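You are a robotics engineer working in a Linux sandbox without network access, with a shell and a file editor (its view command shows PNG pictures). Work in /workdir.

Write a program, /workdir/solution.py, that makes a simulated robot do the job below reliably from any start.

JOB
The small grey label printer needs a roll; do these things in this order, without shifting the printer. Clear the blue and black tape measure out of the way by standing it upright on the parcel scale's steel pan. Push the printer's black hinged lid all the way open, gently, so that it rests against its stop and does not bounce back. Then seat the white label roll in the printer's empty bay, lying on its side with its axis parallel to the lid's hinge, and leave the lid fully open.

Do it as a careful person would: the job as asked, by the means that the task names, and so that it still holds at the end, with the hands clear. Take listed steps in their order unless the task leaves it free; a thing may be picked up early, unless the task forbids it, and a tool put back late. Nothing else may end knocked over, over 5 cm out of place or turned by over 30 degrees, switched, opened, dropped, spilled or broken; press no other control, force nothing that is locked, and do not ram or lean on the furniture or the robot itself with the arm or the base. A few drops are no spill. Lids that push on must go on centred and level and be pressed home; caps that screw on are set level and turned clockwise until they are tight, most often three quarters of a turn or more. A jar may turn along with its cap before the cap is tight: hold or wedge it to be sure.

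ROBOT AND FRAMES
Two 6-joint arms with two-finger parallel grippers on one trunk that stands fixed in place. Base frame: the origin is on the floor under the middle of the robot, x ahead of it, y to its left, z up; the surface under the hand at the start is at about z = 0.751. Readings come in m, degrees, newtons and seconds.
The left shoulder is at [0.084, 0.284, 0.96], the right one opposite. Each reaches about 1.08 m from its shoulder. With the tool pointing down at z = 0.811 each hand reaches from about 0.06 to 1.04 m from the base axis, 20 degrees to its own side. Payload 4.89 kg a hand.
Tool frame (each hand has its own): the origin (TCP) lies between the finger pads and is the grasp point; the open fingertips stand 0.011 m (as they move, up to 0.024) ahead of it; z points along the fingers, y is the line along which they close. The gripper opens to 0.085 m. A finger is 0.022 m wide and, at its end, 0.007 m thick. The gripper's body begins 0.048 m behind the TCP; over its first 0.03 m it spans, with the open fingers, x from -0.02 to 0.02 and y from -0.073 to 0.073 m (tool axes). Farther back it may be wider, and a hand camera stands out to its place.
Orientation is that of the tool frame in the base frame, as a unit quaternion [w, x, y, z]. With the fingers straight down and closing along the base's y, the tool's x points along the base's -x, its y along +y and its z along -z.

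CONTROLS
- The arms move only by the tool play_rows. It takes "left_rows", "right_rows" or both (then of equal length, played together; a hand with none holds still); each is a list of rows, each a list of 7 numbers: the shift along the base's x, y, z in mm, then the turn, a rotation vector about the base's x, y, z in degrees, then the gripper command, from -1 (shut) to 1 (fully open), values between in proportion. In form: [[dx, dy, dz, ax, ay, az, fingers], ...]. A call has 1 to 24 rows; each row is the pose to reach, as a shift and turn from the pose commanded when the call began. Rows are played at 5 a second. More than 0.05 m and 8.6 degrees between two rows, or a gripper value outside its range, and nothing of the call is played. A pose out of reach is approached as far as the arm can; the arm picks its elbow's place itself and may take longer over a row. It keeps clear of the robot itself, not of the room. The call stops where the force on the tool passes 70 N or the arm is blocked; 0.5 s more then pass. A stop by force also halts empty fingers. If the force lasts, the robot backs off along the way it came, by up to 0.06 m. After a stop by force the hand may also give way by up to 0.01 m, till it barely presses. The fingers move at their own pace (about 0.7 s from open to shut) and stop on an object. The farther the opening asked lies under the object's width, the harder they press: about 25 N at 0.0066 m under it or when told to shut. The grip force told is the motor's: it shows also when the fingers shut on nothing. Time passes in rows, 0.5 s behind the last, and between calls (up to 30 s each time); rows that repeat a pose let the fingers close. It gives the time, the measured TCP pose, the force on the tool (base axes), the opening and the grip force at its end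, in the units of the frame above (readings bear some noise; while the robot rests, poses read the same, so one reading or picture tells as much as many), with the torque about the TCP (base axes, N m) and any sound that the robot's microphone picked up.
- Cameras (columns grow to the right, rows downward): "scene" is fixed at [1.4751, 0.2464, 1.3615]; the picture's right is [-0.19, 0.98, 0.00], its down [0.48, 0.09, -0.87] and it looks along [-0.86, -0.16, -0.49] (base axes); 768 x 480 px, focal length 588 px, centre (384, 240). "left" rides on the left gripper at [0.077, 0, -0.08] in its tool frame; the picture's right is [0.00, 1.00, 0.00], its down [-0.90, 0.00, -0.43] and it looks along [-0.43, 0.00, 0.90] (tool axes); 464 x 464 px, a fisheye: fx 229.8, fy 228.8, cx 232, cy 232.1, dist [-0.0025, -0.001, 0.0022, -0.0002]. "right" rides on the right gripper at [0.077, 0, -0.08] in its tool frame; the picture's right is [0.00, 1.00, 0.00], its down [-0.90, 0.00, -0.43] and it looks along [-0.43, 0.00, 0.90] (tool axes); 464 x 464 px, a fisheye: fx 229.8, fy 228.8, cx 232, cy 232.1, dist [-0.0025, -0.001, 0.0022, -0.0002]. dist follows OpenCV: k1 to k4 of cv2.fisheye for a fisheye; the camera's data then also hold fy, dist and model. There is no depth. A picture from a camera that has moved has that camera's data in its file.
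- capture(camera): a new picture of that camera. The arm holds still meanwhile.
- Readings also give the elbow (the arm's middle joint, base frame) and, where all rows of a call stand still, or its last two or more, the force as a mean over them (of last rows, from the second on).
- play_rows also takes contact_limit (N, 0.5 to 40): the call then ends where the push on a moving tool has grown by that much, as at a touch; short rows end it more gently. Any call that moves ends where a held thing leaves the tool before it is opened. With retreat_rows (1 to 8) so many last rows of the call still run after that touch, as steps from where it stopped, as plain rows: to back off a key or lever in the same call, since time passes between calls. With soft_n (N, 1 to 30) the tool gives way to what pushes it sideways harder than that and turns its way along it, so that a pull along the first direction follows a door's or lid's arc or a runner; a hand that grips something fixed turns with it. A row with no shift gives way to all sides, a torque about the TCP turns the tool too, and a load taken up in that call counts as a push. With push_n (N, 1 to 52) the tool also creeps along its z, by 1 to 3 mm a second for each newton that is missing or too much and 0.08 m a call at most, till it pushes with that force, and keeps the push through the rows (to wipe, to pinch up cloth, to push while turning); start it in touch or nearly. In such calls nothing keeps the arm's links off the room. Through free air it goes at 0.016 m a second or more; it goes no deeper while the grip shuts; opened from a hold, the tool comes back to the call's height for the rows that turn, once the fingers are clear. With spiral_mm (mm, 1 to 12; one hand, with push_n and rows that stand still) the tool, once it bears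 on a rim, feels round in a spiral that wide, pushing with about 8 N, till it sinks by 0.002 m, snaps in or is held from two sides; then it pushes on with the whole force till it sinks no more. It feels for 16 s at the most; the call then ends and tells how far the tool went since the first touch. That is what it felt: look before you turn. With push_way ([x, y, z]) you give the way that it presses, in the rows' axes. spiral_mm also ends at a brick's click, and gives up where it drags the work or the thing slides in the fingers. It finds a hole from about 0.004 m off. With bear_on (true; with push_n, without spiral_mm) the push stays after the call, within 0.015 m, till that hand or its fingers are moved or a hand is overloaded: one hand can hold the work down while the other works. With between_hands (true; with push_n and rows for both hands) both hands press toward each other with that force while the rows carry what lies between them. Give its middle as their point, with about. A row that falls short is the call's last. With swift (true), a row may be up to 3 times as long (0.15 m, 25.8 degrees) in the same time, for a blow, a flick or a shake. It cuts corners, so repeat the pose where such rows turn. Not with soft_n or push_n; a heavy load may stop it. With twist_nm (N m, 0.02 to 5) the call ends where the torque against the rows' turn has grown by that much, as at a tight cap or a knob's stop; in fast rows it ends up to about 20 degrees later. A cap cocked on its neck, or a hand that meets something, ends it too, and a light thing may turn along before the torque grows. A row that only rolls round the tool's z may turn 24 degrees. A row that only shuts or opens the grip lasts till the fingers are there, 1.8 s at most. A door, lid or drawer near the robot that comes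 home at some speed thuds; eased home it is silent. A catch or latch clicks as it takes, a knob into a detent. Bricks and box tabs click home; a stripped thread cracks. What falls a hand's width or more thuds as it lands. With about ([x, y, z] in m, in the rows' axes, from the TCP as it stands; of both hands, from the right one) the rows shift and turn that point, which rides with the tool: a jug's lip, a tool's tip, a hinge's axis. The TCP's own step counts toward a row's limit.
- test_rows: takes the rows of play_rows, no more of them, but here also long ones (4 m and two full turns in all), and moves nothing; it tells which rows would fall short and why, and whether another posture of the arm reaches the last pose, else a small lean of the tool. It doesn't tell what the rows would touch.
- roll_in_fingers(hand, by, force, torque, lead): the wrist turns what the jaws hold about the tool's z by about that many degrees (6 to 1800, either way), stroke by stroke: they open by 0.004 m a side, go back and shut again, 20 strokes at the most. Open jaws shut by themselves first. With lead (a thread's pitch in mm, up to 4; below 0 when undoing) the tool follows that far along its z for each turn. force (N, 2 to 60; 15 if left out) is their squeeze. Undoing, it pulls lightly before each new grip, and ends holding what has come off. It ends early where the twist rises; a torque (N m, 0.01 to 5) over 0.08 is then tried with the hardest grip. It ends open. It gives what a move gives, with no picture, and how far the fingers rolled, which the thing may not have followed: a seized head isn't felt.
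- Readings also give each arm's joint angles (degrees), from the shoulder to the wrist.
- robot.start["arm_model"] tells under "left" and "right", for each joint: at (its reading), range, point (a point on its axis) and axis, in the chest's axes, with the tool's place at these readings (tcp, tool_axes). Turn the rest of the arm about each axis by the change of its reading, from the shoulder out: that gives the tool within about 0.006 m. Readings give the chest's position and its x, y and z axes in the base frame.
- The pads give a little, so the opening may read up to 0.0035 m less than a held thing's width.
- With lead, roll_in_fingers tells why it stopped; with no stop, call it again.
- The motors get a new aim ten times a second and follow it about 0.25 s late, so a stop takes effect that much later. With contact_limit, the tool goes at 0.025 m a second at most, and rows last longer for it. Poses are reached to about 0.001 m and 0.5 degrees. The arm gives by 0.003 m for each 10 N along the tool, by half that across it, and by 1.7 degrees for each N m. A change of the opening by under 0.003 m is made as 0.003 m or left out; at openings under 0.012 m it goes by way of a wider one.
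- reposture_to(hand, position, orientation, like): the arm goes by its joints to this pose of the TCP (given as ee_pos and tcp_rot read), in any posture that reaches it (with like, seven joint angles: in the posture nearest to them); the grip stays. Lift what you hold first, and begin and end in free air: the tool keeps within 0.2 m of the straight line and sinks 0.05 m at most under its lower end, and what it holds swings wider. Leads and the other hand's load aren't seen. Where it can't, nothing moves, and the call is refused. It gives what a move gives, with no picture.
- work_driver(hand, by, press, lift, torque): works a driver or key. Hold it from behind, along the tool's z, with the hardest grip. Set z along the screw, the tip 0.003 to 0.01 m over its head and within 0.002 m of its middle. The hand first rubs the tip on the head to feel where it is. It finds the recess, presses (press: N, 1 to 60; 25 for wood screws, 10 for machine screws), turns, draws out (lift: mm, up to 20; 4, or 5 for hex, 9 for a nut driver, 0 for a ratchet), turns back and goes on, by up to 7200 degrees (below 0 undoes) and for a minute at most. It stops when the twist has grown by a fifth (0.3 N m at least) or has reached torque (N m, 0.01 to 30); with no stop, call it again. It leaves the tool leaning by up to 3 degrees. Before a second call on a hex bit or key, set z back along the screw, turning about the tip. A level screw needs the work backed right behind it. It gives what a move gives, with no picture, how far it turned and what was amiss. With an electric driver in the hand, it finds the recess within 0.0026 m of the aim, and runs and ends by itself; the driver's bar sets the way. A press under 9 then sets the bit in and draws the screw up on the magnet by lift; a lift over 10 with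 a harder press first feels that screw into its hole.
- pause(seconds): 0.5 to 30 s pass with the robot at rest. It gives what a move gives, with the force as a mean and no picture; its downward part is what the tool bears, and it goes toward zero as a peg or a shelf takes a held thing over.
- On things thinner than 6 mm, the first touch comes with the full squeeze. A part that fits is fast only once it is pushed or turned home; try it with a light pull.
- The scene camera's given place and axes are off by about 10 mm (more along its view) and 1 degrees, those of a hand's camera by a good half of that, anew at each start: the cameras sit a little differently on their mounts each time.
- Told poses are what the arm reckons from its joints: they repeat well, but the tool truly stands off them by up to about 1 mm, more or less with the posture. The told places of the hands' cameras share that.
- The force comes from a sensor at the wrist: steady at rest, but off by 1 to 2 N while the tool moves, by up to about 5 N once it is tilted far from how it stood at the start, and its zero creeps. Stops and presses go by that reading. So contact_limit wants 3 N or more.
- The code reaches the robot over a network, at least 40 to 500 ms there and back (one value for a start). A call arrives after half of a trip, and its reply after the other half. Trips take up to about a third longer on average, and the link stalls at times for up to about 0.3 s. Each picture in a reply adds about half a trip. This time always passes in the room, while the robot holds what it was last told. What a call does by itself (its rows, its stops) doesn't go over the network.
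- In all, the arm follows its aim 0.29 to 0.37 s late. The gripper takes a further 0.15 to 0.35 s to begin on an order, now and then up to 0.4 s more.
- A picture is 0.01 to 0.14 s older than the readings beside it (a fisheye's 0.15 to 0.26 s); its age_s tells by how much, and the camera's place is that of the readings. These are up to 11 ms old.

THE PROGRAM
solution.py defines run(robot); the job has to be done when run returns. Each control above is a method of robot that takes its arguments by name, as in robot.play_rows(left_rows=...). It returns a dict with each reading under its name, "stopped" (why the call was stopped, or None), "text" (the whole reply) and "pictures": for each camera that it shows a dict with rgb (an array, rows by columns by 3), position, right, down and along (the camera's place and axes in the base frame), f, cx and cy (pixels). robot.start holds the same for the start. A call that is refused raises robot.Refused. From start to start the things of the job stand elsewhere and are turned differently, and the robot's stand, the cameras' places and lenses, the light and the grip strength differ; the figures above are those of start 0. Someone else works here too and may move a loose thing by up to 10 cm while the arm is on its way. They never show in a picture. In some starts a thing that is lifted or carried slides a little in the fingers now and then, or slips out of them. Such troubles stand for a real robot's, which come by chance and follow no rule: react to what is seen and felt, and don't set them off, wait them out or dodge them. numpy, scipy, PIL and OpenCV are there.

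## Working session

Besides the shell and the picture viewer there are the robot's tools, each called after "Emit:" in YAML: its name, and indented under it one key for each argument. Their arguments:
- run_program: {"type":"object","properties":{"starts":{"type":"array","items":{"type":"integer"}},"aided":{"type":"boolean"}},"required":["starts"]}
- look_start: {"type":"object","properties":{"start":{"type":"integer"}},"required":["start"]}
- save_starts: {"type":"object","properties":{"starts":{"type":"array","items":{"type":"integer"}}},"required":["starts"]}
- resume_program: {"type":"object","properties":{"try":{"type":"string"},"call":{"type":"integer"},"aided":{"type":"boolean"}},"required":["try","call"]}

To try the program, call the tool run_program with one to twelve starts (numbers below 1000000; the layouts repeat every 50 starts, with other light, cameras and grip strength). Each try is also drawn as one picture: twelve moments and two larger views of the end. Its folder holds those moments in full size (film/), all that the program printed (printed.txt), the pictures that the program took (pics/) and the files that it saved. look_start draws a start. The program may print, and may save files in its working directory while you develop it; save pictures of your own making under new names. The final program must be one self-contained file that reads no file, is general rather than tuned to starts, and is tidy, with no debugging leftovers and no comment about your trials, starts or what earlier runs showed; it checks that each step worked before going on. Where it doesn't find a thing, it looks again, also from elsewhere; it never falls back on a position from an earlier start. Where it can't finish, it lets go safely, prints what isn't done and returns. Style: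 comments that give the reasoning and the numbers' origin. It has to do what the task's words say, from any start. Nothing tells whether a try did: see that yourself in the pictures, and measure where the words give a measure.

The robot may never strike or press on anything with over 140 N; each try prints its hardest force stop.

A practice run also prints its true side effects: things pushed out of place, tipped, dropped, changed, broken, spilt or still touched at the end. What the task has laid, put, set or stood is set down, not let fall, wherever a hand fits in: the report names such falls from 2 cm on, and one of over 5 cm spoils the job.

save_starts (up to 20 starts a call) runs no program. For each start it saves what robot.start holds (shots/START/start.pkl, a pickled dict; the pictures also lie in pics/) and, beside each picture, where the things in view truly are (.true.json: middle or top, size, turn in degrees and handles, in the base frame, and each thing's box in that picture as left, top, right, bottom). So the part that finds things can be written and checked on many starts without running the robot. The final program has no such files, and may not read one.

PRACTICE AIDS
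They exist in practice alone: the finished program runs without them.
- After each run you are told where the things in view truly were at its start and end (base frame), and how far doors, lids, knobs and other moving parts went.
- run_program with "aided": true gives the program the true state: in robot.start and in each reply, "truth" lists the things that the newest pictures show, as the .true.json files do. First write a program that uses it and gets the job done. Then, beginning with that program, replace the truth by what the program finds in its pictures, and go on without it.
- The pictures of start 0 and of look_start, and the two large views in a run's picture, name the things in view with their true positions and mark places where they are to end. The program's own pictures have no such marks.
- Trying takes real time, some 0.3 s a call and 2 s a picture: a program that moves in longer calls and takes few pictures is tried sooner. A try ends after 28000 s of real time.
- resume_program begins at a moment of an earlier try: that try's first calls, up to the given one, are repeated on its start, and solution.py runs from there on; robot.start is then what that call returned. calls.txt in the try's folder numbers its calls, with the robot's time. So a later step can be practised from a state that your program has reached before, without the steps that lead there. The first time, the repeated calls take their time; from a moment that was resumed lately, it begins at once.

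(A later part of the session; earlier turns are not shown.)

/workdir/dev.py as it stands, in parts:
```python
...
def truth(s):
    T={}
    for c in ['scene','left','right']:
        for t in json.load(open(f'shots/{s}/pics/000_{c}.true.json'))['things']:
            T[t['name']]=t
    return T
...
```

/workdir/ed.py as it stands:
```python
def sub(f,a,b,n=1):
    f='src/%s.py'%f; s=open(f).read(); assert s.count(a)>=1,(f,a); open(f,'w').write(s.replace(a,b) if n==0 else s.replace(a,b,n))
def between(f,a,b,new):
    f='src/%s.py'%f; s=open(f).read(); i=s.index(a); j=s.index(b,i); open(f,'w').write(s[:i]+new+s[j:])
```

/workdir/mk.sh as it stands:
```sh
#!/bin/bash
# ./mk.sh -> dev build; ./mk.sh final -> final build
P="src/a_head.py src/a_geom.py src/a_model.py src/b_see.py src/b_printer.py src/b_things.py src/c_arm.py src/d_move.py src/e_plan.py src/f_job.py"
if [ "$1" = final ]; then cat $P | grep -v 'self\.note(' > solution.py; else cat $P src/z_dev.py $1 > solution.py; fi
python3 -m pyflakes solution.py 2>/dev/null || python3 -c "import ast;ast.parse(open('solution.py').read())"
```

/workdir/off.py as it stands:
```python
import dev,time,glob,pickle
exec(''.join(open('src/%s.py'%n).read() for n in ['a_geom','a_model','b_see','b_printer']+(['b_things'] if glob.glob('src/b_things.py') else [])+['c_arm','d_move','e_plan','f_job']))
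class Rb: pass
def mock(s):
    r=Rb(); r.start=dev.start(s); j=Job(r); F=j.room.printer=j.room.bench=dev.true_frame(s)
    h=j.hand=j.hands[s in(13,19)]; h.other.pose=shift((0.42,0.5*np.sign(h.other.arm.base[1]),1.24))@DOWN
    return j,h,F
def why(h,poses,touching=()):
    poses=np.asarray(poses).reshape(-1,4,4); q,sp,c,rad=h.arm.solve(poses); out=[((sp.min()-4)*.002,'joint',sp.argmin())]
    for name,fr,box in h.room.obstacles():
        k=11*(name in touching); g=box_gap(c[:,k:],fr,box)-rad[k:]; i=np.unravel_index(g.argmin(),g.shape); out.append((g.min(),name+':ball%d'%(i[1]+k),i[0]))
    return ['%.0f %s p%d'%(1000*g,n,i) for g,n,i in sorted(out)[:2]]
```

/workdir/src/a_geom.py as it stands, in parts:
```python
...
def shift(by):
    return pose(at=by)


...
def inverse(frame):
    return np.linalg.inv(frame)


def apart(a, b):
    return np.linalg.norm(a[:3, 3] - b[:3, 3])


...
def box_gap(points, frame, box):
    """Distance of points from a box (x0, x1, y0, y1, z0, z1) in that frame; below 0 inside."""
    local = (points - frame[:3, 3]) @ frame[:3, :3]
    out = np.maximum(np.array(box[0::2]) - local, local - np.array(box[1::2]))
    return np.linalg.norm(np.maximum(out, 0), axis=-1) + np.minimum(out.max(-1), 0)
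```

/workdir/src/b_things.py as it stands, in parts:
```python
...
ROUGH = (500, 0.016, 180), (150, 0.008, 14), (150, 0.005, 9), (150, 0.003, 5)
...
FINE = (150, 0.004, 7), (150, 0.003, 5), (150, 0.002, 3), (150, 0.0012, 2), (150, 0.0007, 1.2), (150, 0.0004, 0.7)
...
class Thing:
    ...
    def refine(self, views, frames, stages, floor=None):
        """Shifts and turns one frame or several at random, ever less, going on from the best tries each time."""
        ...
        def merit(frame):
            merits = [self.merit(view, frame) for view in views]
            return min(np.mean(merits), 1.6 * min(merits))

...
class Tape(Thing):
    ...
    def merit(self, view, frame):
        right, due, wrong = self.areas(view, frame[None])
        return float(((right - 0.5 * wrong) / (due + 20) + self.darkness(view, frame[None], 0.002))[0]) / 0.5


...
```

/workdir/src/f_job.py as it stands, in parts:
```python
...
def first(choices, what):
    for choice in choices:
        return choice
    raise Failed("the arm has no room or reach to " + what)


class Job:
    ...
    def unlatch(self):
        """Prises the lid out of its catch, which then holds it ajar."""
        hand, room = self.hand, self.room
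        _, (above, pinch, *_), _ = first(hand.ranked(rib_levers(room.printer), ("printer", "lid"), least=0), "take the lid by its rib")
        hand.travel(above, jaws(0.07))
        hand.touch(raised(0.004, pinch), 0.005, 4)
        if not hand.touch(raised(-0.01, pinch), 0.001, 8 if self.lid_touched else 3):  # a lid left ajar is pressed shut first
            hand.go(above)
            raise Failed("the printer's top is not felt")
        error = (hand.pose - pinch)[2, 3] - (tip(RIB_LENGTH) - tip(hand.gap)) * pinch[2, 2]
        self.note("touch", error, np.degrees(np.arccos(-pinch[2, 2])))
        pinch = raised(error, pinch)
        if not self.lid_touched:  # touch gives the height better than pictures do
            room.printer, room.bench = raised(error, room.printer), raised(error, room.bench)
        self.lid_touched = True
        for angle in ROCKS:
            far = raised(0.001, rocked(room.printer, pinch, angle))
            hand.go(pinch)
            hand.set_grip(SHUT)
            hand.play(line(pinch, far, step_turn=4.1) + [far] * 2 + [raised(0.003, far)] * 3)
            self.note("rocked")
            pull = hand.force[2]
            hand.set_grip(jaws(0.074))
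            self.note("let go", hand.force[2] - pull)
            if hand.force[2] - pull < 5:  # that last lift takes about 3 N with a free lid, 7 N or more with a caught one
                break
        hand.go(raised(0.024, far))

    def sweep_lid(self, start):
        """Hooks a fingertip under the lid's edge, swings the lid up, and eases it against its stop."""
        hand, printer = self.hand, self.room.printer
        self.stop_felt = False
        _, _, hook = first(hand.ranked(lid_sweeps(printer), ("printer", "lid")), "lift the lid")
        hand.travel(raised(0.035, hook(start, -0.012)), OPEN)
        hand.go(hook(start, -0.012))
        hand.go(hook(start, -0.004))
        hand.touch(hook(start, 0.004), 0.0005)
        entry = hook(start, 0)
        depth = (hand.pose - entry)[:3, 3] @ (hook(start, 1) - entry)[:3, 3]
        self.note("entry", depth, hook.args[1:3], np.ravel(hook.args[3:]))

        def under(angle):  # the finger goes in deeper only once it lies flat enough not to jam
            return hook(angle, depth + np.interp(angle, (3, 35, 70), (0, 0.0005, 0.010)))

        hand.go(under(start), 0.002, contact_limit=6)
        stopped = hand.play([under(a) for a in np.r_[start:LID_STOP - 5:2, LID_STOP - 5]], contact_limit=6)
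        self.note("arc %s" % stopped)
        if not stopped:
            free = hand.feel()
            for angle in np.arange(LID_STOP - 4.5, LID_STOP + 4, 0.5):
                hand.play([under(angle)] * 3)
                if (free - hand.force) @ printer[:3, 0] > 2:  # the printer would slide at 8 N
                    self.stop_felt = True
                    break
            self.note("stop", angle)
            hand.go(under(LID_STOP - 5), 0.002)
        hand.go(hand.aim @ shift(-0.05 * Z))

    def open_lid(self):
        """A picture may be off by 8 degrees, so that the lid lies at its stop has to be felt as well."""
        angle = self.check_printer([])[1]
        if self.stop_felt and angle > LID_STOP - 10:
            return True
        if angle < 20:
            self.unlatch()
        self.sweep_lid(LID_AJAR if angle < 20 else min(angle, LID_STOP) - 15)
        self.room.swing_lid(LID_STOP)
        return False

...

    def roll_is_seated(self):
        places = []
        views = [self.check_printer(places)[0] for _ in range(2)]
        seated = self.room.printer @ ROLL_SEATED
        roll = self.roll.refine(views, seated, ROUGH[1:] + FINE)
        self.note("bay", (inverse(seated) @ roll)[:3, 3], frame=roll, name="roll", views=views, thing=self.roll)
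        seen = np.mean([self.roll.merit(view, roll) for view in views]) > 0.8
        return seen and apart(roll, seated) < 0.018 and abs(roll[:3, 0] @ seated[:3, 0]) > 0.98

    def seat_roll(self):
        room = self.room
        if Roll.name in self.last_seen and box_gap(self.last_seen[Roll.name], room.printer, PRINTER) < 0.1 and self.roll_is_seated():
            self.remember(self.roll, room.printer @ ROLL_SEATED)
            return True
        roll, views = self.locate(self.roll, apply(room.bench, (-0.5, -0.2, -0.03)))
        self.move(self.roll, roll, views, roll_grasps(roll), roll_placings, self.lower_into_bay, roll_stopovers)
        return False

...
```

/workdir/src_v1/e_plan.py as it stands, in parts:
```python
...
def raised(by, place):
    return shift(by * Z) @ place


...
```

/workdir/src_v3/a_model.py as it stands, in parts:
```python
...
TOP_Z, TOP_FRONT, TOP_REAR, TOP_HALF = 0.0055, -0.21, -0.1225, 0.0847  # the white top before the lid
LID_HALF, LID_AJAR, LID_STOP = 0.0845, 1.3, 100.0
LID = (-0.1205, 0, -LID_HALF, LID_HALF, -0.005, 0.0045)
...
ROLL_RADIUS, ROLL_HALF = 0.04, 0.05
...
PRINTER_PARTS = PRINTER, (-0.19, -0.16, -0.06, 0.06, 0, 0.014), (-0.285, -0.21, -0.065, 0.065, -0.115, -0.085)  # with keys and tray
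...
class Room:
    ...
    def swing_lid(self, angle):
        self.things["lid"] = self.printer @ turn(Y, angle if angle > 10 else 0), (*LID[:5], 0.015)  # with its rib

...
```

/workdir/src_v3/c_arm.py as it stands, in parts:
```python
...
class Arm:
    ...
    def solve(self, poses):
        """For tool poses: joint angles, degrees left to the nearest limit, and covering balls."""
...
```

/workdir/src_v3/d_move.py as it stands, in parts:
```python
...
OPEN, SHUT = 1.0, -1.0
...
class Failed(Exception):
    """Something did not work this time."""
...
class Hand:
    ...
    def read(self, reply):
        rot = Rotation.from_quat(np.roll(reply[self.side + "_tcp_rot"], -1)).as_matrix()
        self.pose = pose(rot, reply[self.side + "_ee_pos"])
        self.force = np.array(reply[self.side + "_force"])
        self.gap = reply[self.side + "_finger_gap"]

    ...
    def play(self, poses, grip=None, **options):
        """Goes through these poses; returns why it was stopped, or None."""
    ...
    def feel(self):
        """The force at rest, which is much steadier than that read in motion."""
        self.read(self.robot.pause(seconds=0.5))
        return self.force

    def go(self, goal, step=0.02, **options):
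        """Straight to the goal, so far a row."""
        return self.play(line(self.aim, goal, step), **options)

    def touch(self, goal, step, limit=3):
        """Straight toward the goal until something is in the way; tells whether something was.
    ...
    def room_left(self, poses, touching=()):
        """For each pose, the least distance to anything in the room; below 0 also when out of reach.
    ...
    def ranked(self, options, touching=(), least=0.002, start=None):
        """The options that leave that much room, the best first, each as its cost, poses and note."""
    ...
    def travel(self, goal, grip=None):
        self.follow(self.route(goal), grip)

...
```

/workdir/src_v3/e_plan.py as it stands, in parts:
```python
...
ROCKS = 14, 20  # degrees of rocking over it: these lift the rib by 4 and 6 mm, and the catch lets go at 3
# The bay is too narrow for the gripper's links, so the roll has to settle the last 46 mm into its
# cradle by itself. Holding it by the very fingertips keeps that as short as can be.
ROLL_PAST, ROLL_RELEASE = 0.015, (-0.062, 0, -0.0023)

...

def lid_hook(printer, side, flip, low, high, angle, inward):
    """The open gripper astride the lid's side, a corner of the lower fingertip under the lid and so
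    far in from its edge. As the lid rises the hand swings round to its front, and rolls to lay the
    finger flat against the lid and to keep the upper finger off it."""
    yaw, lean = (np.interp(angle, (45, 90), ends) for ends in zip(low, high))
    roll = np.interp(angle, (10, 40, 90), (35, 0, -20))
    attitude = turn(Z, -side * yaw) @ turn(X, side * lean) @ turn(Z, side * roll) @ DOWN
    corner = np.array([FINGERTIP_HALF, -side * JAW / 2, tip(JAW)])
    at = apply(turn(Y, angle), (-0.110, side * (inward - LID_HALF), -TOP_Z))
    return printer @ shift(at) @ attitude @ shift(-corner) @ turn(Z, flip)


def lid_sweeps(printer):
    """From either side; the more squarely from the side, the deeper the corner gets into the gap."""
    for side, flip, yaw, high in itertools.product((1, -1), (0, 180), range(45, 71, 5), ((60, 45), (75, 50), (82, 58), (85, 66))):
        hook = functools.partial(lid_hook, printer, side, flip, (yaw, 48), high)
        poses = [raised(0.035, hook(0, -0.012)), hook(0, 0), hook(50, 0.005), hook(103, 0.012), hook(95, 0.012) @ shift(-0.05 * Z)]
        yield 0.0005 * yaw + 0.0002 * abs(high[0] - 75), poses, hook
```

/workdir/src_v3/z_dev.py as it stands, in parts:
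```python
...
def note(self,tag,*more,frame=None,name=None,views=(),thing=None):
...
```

View /workdir/m.png

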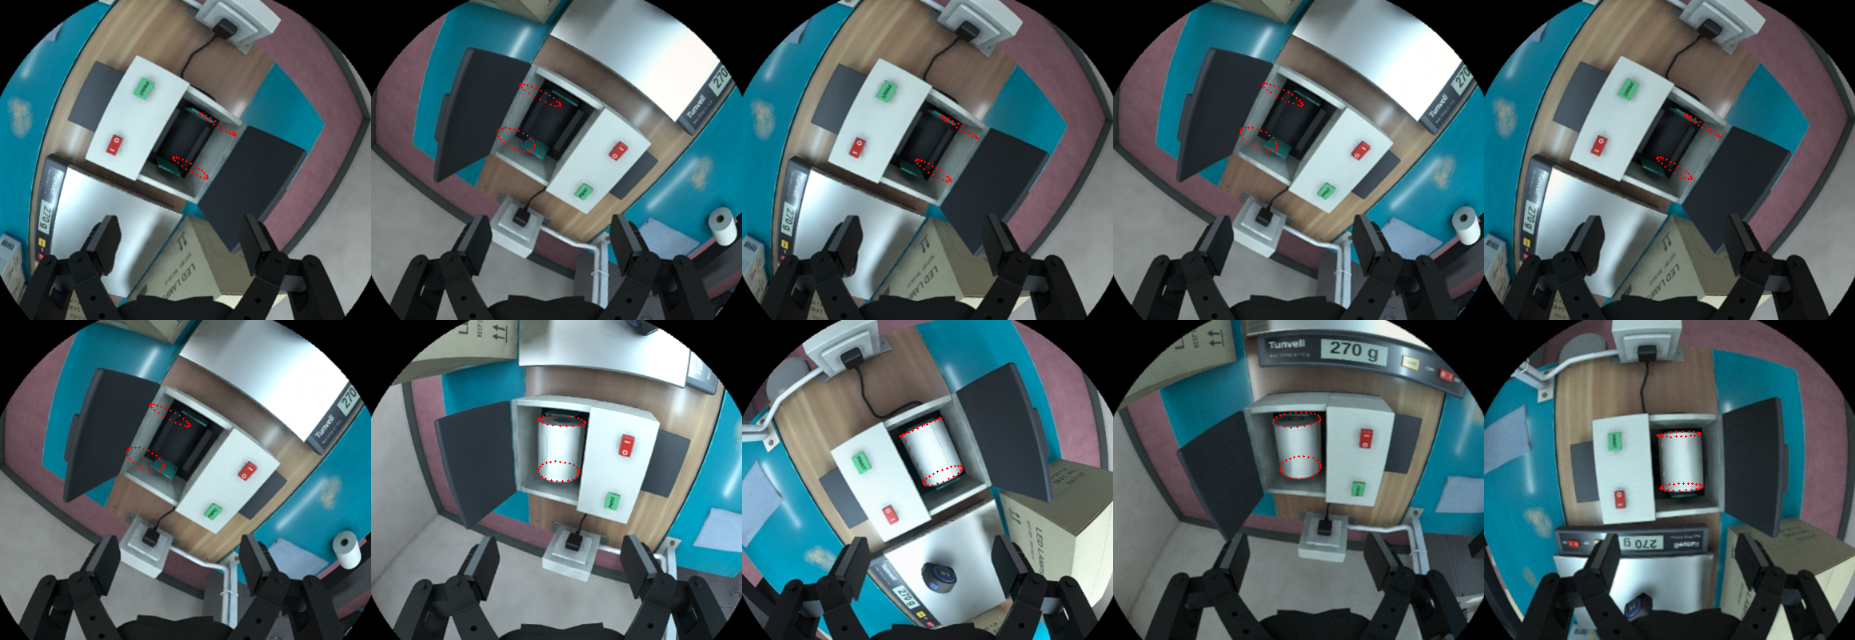

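```bash
cd /workdir && cat runs/026_start14/notes.txt runs/027_start14/notes.txt | cut -c1-170; grep -n "touch\|rock\|let go\|entry\|arc\|stop\|check" runs/025_start14/notes.txt | cut -c1-200; cat t27.py
```

```text
2.6 [0. 0. 0.] [-0.1, -2.5, -1.8] [0.33, -0.1, 0.3] 0.0851
4.5 [0. 0. 0.] [-0.3, -3.3, -2.4] [0.42, -0.1, 0.32] 0.0851
8.2 [0. 0. 0.] [0.2, -3.0, -2.3] [0.35, -0.11, 0.31] 0.0851
12.4 [0. 0. 0.] [1.6, -6.0, -2.4] [0.22, -0.2, 0.33] 0.0851
16.0 [0. 0. 0.] [-1.6, -4.1, -2.4] [0.32, -0.12, 0.25] 0.0851
20.1 [0. 0. 0.] [-0.6, -4.9, -2.4] [0.2, -0.16, 0.24] 0.0851
23.9 [0. 0. 0.] [-0.9, -5.2, -1.8] [0.21, -0.07, 0.31] 0.0851
28.1 [0. 0. 0.] [0.2, -5.1, -2.3] [0.25, -0.11, 0.33] 0.0851
32.1 [0. 0. 0.] [-1.9, -3.4, -1.9] [0.25, -0.14, 0.22] 0.0851
36.2 [0. 0. 0.] [-0.5, -3.9, -1.9] [0.26, -0.09, 0.3] 0.0851
40.3 [0. 0. 0.] [-1.1, -3.8, -1.9] [0.33, -0.14, 0.29] 0.0851
44.4 [0. 0. 0.] [-1.2, -3.7, -1.8] [0.31, -0.14, 0.27] 0.0851
48.8 [0. 0. 0.] [-1.1, -3.4, -1.9] [0.28, -0.13, 0.26] 0.0851
53.1 [0. 0. 0.] [-1.1, -3.2, -1.5] [0.25, -0.08, 0.3] 0.0851
57.2 [0. 0. 0.] [-0.8, -2.7, -1.7] [0.25, -0.11, 0.28] 0.0851
61.0 [0. 0. 0.] [-1.2, -2.5, -1.4] [0.23, -0.11, 0.27] 0.0851
64.7 [0. 0. 0.] [-0.6, -2.5, -1.2] [0.19, -0.06, 0.32] 0.0851
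69.0 [0. 0. 0.] [-0.5, -2.3, -1.1] [0.18, -0.04, 0.3] 0.0851
72.3 [0. 0. 0.] [-0.6, -2.0, -0.2] [0.16, 0.01, 0.32] 0.0851
76.1 [0. 0. 0.] [-0.2, -1.8, -0.9] [0.19, -0.02, 0.34] 0.0851
79.5 [0. 0. 0.] [-0.1, -1.9, -0.9] [0.15, 0.01, 0.34] 0.0851
83.4 [0. 0. 0.] [-0.1, -2.5, -0.2] [0.17, 0.06, 0.41] 0.0851
87.1 [0. 0. 0.] [-0.3, -2.1, 0.2] [0.13, 0.07, 0.37] 0.0851
90.9 [0. 0. 0.] [0.0, -1.2, 0.1] [0.04, 0.09, 0.3] 0.0851
94.4 [0. 0. 0.] [0.3, -1.3, -0.2] [0.07, 0.07, 0.32] 0.0851
#5 171s probe lid 2.6 [-1.  0.  0.] [0. 1. 0.] F [-0.9 -3.3 -1.7] gap 0.0851 1.8 [ 0.1703  1.937  -0.5955]
#9 180s probe lid 2.7 [-1.  0.  0.] [0. 1. 0.] F [-0.8 -3.1 -1.6] gap 0.0851 1.3 [0.1589 2.2368 0.0654]
#13 189s probe lid 2.6 [-1.  0.  0.] [0. 1. 0.] F [-0.3 -2.8 -1.3] gap 0.0851 0.8 [0.1463 2.7365 0.3261]
#17 197s probe lid 2.6 [-1.  0.  0.] [0. 1. 0.] F [ 0.8 -3.2 -0.1] gap 0.0851 0.3 [0.0649 1.5372 0.3864]
#21 205s probe lid 2.6 [-1.  0.  0.] [0. 1. 0.] F [-0.2 -3.1 -1. ] gap 0.0851 -0.2 [0.3211 1.6265 1.1464]
#25 213s probe lid 2.6 [-1.  0.  0.] [0. 1. 0.] F [-0.4 -3.8 -1.7] gap 0.0851 -0.7 [-0.7728  0.5627 -0.3941]
#29 222s probe lid 2.7 [-1.  0.  0.] [0. 1. 0.] F [-1.1 -2.8 -1.1] gap 0.0851 1.8 [-0.0402  1.6443  0.1045]
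#33 230s probe lid 2.6 [-1.  0.  0.] [0. 1. 0.] F [-0.3 -3.1 -1.4] gap 0.0851 1.3 [-0.4442  2.1582  0.0654]
#37 239s probe lid 2.8 [-1.  0.  0.] [0. 1. 0.] F [-0.5 -3.4 -1.4] gap 0.0851 0.8 [0.3497 2.8293 0.2261]
#41 247s probe lid 2.6 [-1.  0.  0.] [0. 1. 0.] F [-0.2 -2.7 -1. ] gap 0.0851 0.3 [-0.0173  2.0405  0.7864]
#45 255s probe lid 2.6 [-1.  0.  0.] [0. 1. 0.] F [-0.3 -3.7 -1.6] gap 0.0851 -0.2 [-0.3104  0.7484  0.4464]
15:#44 0s check err at rib [-0.3 -0.7 -1. ] -0.06 lid -0.0 60 0.0
16:#48 148s touch lid -0.0 [0. 0. 0.] [0. 0. 0.] F [ 0.2 -0.   0.7] gap 0.07 0.0011 21.1955
17:#51 155s rocked lid 3.4 [0. 1. 0.] [0. 1. 0.] F [ 2.2  0.3 -2. ] gap 0.0605
18:#52 157s let go lid 2.6 [-1.  0.  0.] [0. 1. 0.] F [ 0.4 -0.8 -0.5] gap 0.0749 1.5
19:#58 171s entry lid 2.6 [-1.  0.  0.] [0. 1. 0.] F [-0.5 -3.3 -1.7] gap 0.0851 0.0015 [1 0] [45 48 75 50]
20:#61 184s arc None lid 74.5 [ 4. 15.  0.] [2. 2. 0.] F [ 0.2 -1.6 -0.1] gap 0.0851
21:#79 212s stop lid 74.5 [ 4. 15.  0.] [2. 2. 0.] F [ 0.2 -1.1  0. ] gap 0.0851 103.5
22:#83 0s check err at rib [ 0.  -1.1  0.1] 0.05 lid 74.5 59 75.5
23:#87 231s entry lid 74.5 [ 4. 15.  0.] [2. 2. 0.] F [-0.5 -2.1 -1.2] gap 0.0851 0.0035 [1 0] [45 48 75 50]
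24:#89 238s arc None lid 95.2 [ 4. 15.  0.] [2. 2. 0.] F [ 0.4 -1.3 -0.5] gap 0.0851
25:#100 255s stop lid 100.0 [ 4. 15.  0.] [2. 2. 0.] F [-2.7 -0.7 -0.5] gap 0.0851 100.0
26:#104 0s check err at rib [ 0.  -1.1  0.1] 0.05 lid 100.0 57 101.0
31:   #118 ['stopped in row 15 (left hand): the held thing left the tool']
38:#141 0s check err at rib [ 0.  -1.1  0.1] 0.05 lid 100.0 60 99.5
39:#144 0s check err at rib [ 0.  -1.1  0.1] 0.05 lid 100.0 57 100.5
41:#146 0s check err at rib [ 0.  -1.1  0.1] 0.05 lid 100.0 56 100.0
from off import *
import sys
def tp(t): return shift(t.get('top',t.get('centre')))@turn(Z,t['yaw'])
def sim(j,h,thing,frame,plan):
    taking,width,placing,end=plan; h.aim=h.pose=taking[2]; h.load=(inverse(taking[1])@frame)[:3,3],thing.radius,width; del j.room.things[thing.name]
    log=[]
    def follow(way,grip=None): log.append('NOWAY' if way is None else '%d rows top %.3f room %.0f'%(len(way),max(p[2,3] for p in way)-j.room.bench[2,3],1000*h.room_left(way).min()))
    def go(p): log.append('FALLBACK'); h.aim=p
    h.follow=follow; h.go=go; h.carry(placing[0]); h.load=None; j.remember(thing,end)
    return '%s lean %.0f/%.0f w%.0f %s'%(thing.name[:4],*np.degrees(np.arccos(-np.array([taking[1][2,2],placing[1][2,2]]).clip(-1,1))),width*1000,' '.join(log))
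if __name__=='__main__':
  for s in range(int(sys.argv[1]),40,2):
    j,h,F=mock(s); T=dev.truth(s); room=j.room; t=time.time(); out=[]
    room.pan=tp(T['scale platter']); room.things['scale']=room.pan,SCALE
    tape=tp(T['tape measure']); j.remember(j.tape,tape)
    p=j.plan(j.tape,list(tape_grasps(tape)),tape_placings); out.append(p and sim(j,h,j.tape,tape,p))
    L=h.ranked(rib_levers(F),('printer',),0); out.append(L and 'lever %.0f room %.0f'%(np.degrees(np.arccos(-L[0][1][1][2,2])),1000*h.room_left(L[0][1],('printer',)).min()))
    if 'label roll' in T:
        room.swing_lid(100); roll=tp(T['label roll']); j.remember(j.roll,roll)
        p=j.plan(j.roll,list(roll_grasps(roll)),roll_placings); out.append(p and sim(j,h,j.roll,roll,p))
    print(s,*out,'%.0fs'%(time.time()-t),sep='|')
```

```bash
cd /workdir && python3 - <<'E'
from ed import *
between('e_plan','def lid_hook','    roll = np.interp','''def lid_hook(printer, side, flip, low, high, angle, inward):
    """The open gripper astride the lid's side, a corner of the lower fingertip under the lid and so
    far in from its edge. As the lid rises the hand leans over, swings round to the front, and rolls
    to lay the finger flat against the lid and to keep the upper finger off it.

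    low and high are its yaw and lean with the lid half open and upright.
    """
    yaw = np.interp(angle, (45, 90), (low[0], high[0]))
    lean = np.interp(angle, (5, 15, 45, 90), (48, low[1], low[1], high[1]))
''')
s=open('src/e_plan.py').read(); s=s[:s.index('def lid_sweeps')]+'''def lid_sweeps(printer):
    """From either side. The more squarely from the side, the deeper the corner gets into the gap;
    the flatter the finger, the less it wedges the printer aside."""
    highs = (60, 45), (75, 50), (82, 58), (85, 66)
    for side, flip, yaw, lean, high in itertools.product((1, -1), (0, 180), range(45, 71, 5), (48, 54, 60), highs):
        hook = functools.partial(lid_hook, printer, side, flip, (yaw, lean), high)
        poses = [raised(0.035, hook(0, -0.012)), hook(0, 0), hook(15, 0.003), hook(50, 0.012), hook(103, 0.012), hook(95, 0.012) @ shift(-0.05 * Z)]
        yield 0.0005 * (yaw - lean) + 0.0002 * abs(high[0] - 75), poses, hook
'''; open('src/e_plan.py','w').write(s)
between('e_plan','# The bay is too narrow','ROLL_PAST,','''# The bay is too narrow for the gripper's links, so the roll is let go half-way in and slides the rest
# of the way into its cradle. With the fingertips 15 mm past its middle, it may slide a little unharmed.
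''')
sub('f_job','''            room.printer, room.bench = raised(error, room.printer), raised(error, room.bench)
''','''            rise = error - hand.gap * abs(pinch[2, 1])  # where the hand leans, the other finger touched first
            room.printer, room.bench = raised(rise, room.printer), raised(rise, room.bench)
''')
sub('f_job','< 5:  # that last lift takes about 3 N with a free lid, 7 N or more with a caught one','< 4:  # that last lift takes up to 3.4 N with a free lid, 5 N or more with a caught one')
between('f_job','    def sweep_lid','    def open_lid','''    def find_gap(self, hook):
        """Feels at three heights for the gap under the lid that is ajar. Leaves the fingertip's
        corner where it gets in deepest, and tells how deep that is."""
        hand = self.hand

        def probe(angle):
            hand.go(hook(angle, -0.002))
            hand.touch(hook(angle, 0.005), 0.0005)
            self.note("probe", angle, (hand.pose - hook(angle, 0))[:3, 3] @ (hook(angle, 1) - hook(angle, 0))[:3, 3])
            return (hand.pose - hook(angle, 0))[:3, 3] @ (hook(angle, 1) - hook(angle, 0))[:3, 3]

        depths = {angle: probe(angle) for angle in (LID_AJAR + 0.45, LID_AJAR - 0.45, LID_AJAR)}
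        best, depth = max(depths, key=depths.get), depths[LID_AJAR]
        for _ in range(3):
            if depth < depths[best] - 0.0003:
                depth = probe(best)
        if depth < 0.0015:  # against a shut lid the pad gives by under 1 mm
            hand.go(hook(LID_AJAR, -0.012))
            hand.go(raised(0.035, hand.aim))
            raise Failed("the lid has not come out of its catch")
        return depth

    def sweep_lid(self, start):
        """Gets a fingertip under the lid's edge at that angle, swings the lid up, and eases it against its stop."""
        hand, printer = self.hand, self.room.printer
        self.stop_felt = False
        _, _, hook = first(hand.ranked(lid_sweeps(printer), ("printer", "lid")), "lift the lid")
        hand.travel(raised(0.035, hook(start, -0.012)), OPEN)
        hand.go(hook(start, -0.012))
        way = []
        if start == LID_AJAR:
            # The corner lifts the lid till that stays up by itself, and drops back to get a deeper hold in free air.
            depth = self.find_gap(hook)
            self.note("entry", depth, hook.args[1:3], np.ravel(hook.args[3:]))
            way = [hook(a, depth + np.interp(a, (5, 15, 45), (0, 0.001, 0.003))) for a in np.arange(start, LID_STAYS, 2)]
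            way += [hook(LID_STAYS - back, depth + 0.002) for back in (2, 4, 6)]
            start = LID_STAYS - 8
        way += [hook(a, 0.012) for a in np.r_[start:LID_STOP - 5:2, LID_STOP - 5]]
        stopped = hand.play(way, contact_limit=6)
        self.note("arc %s" % stopped)
        if not stopped:
            free = hand.feel()
            for angle in np.arange(LID_STOP - 4.5, LID_STOP + 4, 0.5):
                hand.play([hook(angle, 0.012)] * 3)
                if (free - hand.force) @ printer[:3, 0] > 2:  # the printer would slide at 8 N
                    self.stop_felt = True
                    break
            self.note("stop", angle)
            hand.go(hook(LID_STOP - 5, 0.012), 0.002)
        hand.go(hand.aim @ shift(-0.05 * Z))

''')
sub('a_model','LID_HALF, LID_AJAR, LID_STOP = 0.0845, 1.3, 100.0','LID_HALF = 0.0845\nLID_AJAR, LID_STAYS, LID_STOP = 1.3, 66, 100  # degrees: the middle of the gap over its catch; where friction holds it; its stop')
between('f_job','        roll = self.roll.refine(views, seated','    def seat_roll','''        roll = self.roll.refine(views, seated, ROUGH[1:] + FINE, lambda points: seated[2, 3] - ROLL_RADIUS)
        self.note("bay", (inverse(seated) @ roll)[:3, 3], frame=roll, name="roll", views=views, thing=self.roll)
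        seen = np.mean([self.roll.merit(view, roll) for view in views]) > 0.7  # about 1.2 with the roll, 0.3 without
        return seen and apart(roll, seated) < 0.01 and abs(roll[:3, 0] @ seated[:3, 0]) > 0.995

''')
sub('f_job','''    def roll_is_seated(self):
''','''    def roll_is_seated(self):
        """Whether two views show it level in the cradle, between the side guides and along the hinge."""
''')
E
./mk.sh; cat > t46.py <<'E'
from off import *
for s in range(40):
    j,h,F=mock(s); T=dev.truth(s); room=j.room; room.swing_lid(0)
    L=h.ranked(lid_sweeps(F),('printer','lid')); c,p,hook=L[0]
    way=[hook(a,0.004) for a in np.arange(1.3,100,2)]
    q,sp,cen,rad=h.arm.solve(way)
    g=np.min([box_gap(cen[:,4:11],F,b)-rad[4:11] for b in PRINTER_PARTS],(0,2))
    print(s,hook.args[1:],'room %.0f'%(1000*h.room_left(way,('printer','lid')).min()),(g[:10]*1000).round())
E
python3 t46.py
```

```text
0 (1, 0, (50, 60), (75, 50)) room 30 [ 8. 10. 12. 14. 16. 19. 21. 23. 26. 28.]
1 (1, 0, (45, 60), (75, 50)) room 25 [ 9. 10. 12. 14. 17. 19. 21. 23. 26. 29.]
2 (1, 0, (45, 54), (75, 50)) room 33 [ 9. 10. 12. 15. 17. 20. 22. 25. 28. 30.]
3 (1, 0, (50, 60), (75, 50)) room 30 [ 8. 10. 12. 14. 16. 19. 21. 23. 26. 28.]
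4 (1, 0, (45, 54), (85, 66)) room 29 [ 9. 10. 12. 15. 17. 20. 22. 25. 28. 30.]
5 (1, 0, (50, 60), (85, 66)) room 30 [ 8. 10. 12. 14. 16. 19. 21. 23. 26. 28.]
6 (1, 0, (45, 60), (75, 50)) room 25 [ 9. 10. 12. 14. 17. 19. 21. 23. 26. 29.]
7 (1, 0, (45, 54), (75, 50)) room 31 [ 9. 10. 12. 15. 17. 20. 22. 25. 28. 30.]
8 (1, 0, (45, 54), (75, 50)) room 32 [ 9. 10. 12. 15. 17. 20. 22. 25. 28. 30.]
9 (1, 0, (45, 60), (75, 50)) room 26 [ 9. 10. 12. 14. 17. 19. 21. 23. 26. 29.]
10 (1, 0, (50, 60), (82, 58)) room 29 [ 8. 10. 12. 14. 16. 19. 21. 23. 26. 28.]
11 (1, 0, (45, 54), (75, 50)) room 33 [ 9. 10. 12. 15. 17. 20. 22. 25. 28. 30.]
12 (1, 0, (45, 60), (75, 50)) room 27 [ 9. 10. 12. 14. 17. 19. 21. 23. 26. 29.]
13 (-1, 180, (45, 54), (75, 50)) room 27 [ 9. 10. 12. 15. 17. 20. 22. 25. 28. 30.]
14 (1, 0, (45, 54), (75, 50)) room 31 [ 9. 10. 12. 15. 17. 20. 22. 25. 28. 30.]
15 (1, 0, (45, 54), (75, 50)) room 33 [ 9. 10. 12. 15. 17. 20. 22. 25. 28. 30.]
16 (1, 0, (50, 60), (75, 50)) room 28 [ 8. 10. 12. 14. 16. 19. 21. 23. 26. 28.]
17 (1, 0, (45, 54), (75, 50)) room 33 [ 9. 10. 12. 15. 17. 20. 22. 25. 28. 30.]
18 (1, 0, (45, 54), (75, 50)) room 33 [ 9. 10. 12. 15. 17. 20. 22. 25. 28. 30.]
19 (-1, 180, (45, 48), (75, 50)) room 36 [ 9. 10. 12. 15. 17. 20. 23. 26. 29. 32.]
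20 (1, 0, (45, 54), (75, 50)) room 32 [ 9. 10. 12. 15. 17. 20. 22. 25. 28. 30.]
21 (1, 0, (45, 60), (75, 50)) room 26 [ 9. 10. 12. 14. 17. 19. 21. 23. 26. 29.]
22 (1, 0, (45, 60), (75, 50)) room 26 [ 9. 10. 12. 14. 17. 19. 21. 23. 26. 29.]
23 (1, 0, (50, 60), (75, 50)) room 30 [ 8. 10. 12. 14. 16. 19. 21. 23. 26. 28.]
24 (1, 0, (45, 54), (75, 50)) room 32 [ 9. 10. 12. 15. 17. 20. 22. 25. 28. 30.]
25 (1, 0, (50, 60), (75, 50)) room 30 [ 8. 10. 12. 14. 16. 19. 21. 23. 26. 28.]
26 (1, 0, (45, 60), (75, 50)) room 27 [ 9. 10. 12. 14. 17. 19. 21. 23. 26. 29.]
27 (1, 0, (45, 54), (75, 50)) room 31 [ 9. 10. 12. 15. 17. 20. 22. 25. 28. 30.]
28 (1, 0, (45, 54), (75, 50)) room 33 [ 9. 10. 12. 15. 17. 20. 22. 25. 28. 30.]
29 (1, 0, (45, 60), (85, 66)) room 27 [ 9. 10. 12. 14. 17. 19. 21. 23. 26. 29.]
30 (1, 0, (50, 60), (75, 50)) room 30 [ 8. 10. 12. 14. 16. 19. 21. 23. 26. 28.]
31 (1, 0, (45, 54), (75, 50)) room 32 [ 9. 10. 12. 15. 17. 20. 22. 25. 28. 30.]
32 (1, 0, (45, 60), (75, 50)) room 27 [ 9. 10. 12. 14. 17. 19. 21. 23. 26. 29.]
33 (1, 0, (45, 60), (75, 50)) room 26 [ 9. 10. 12. 14. 17. 19. 21. 23. 26. 29.]
34 (1, 0, (45, 54), (82, 58)) room 33 [ 9. 10. 12. 15. 17. 20. 22. 25. 28. 30.]
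35 (1, 0, (45, 60), (85, 66)) room 27 [ 9. 10. 12. 14. 17. 19. 21. 23. 26. 29.]
36 (1, 0, (50, 60), (75, 50)) room 31 [ 8. 10. 12. 14. 16. 19. 21. 23. 26. 28.]
37 (1, 0, (45, 54), (75, 50)) room 33 [ 9. 10. 12. 15. 17. 20. 22. 25. 28. 30.]
38 (1, 0, (50, 60), (75, 50)) room 31 [ 8. 10. 12. 14. 16. 19. 21. 23. 26. 28.]
39 (1, 0, (45, 60), (75, 50)) room 29 [ 9. 10. 12. 14. 17. 19. 21. 23. 26. 29.]
```

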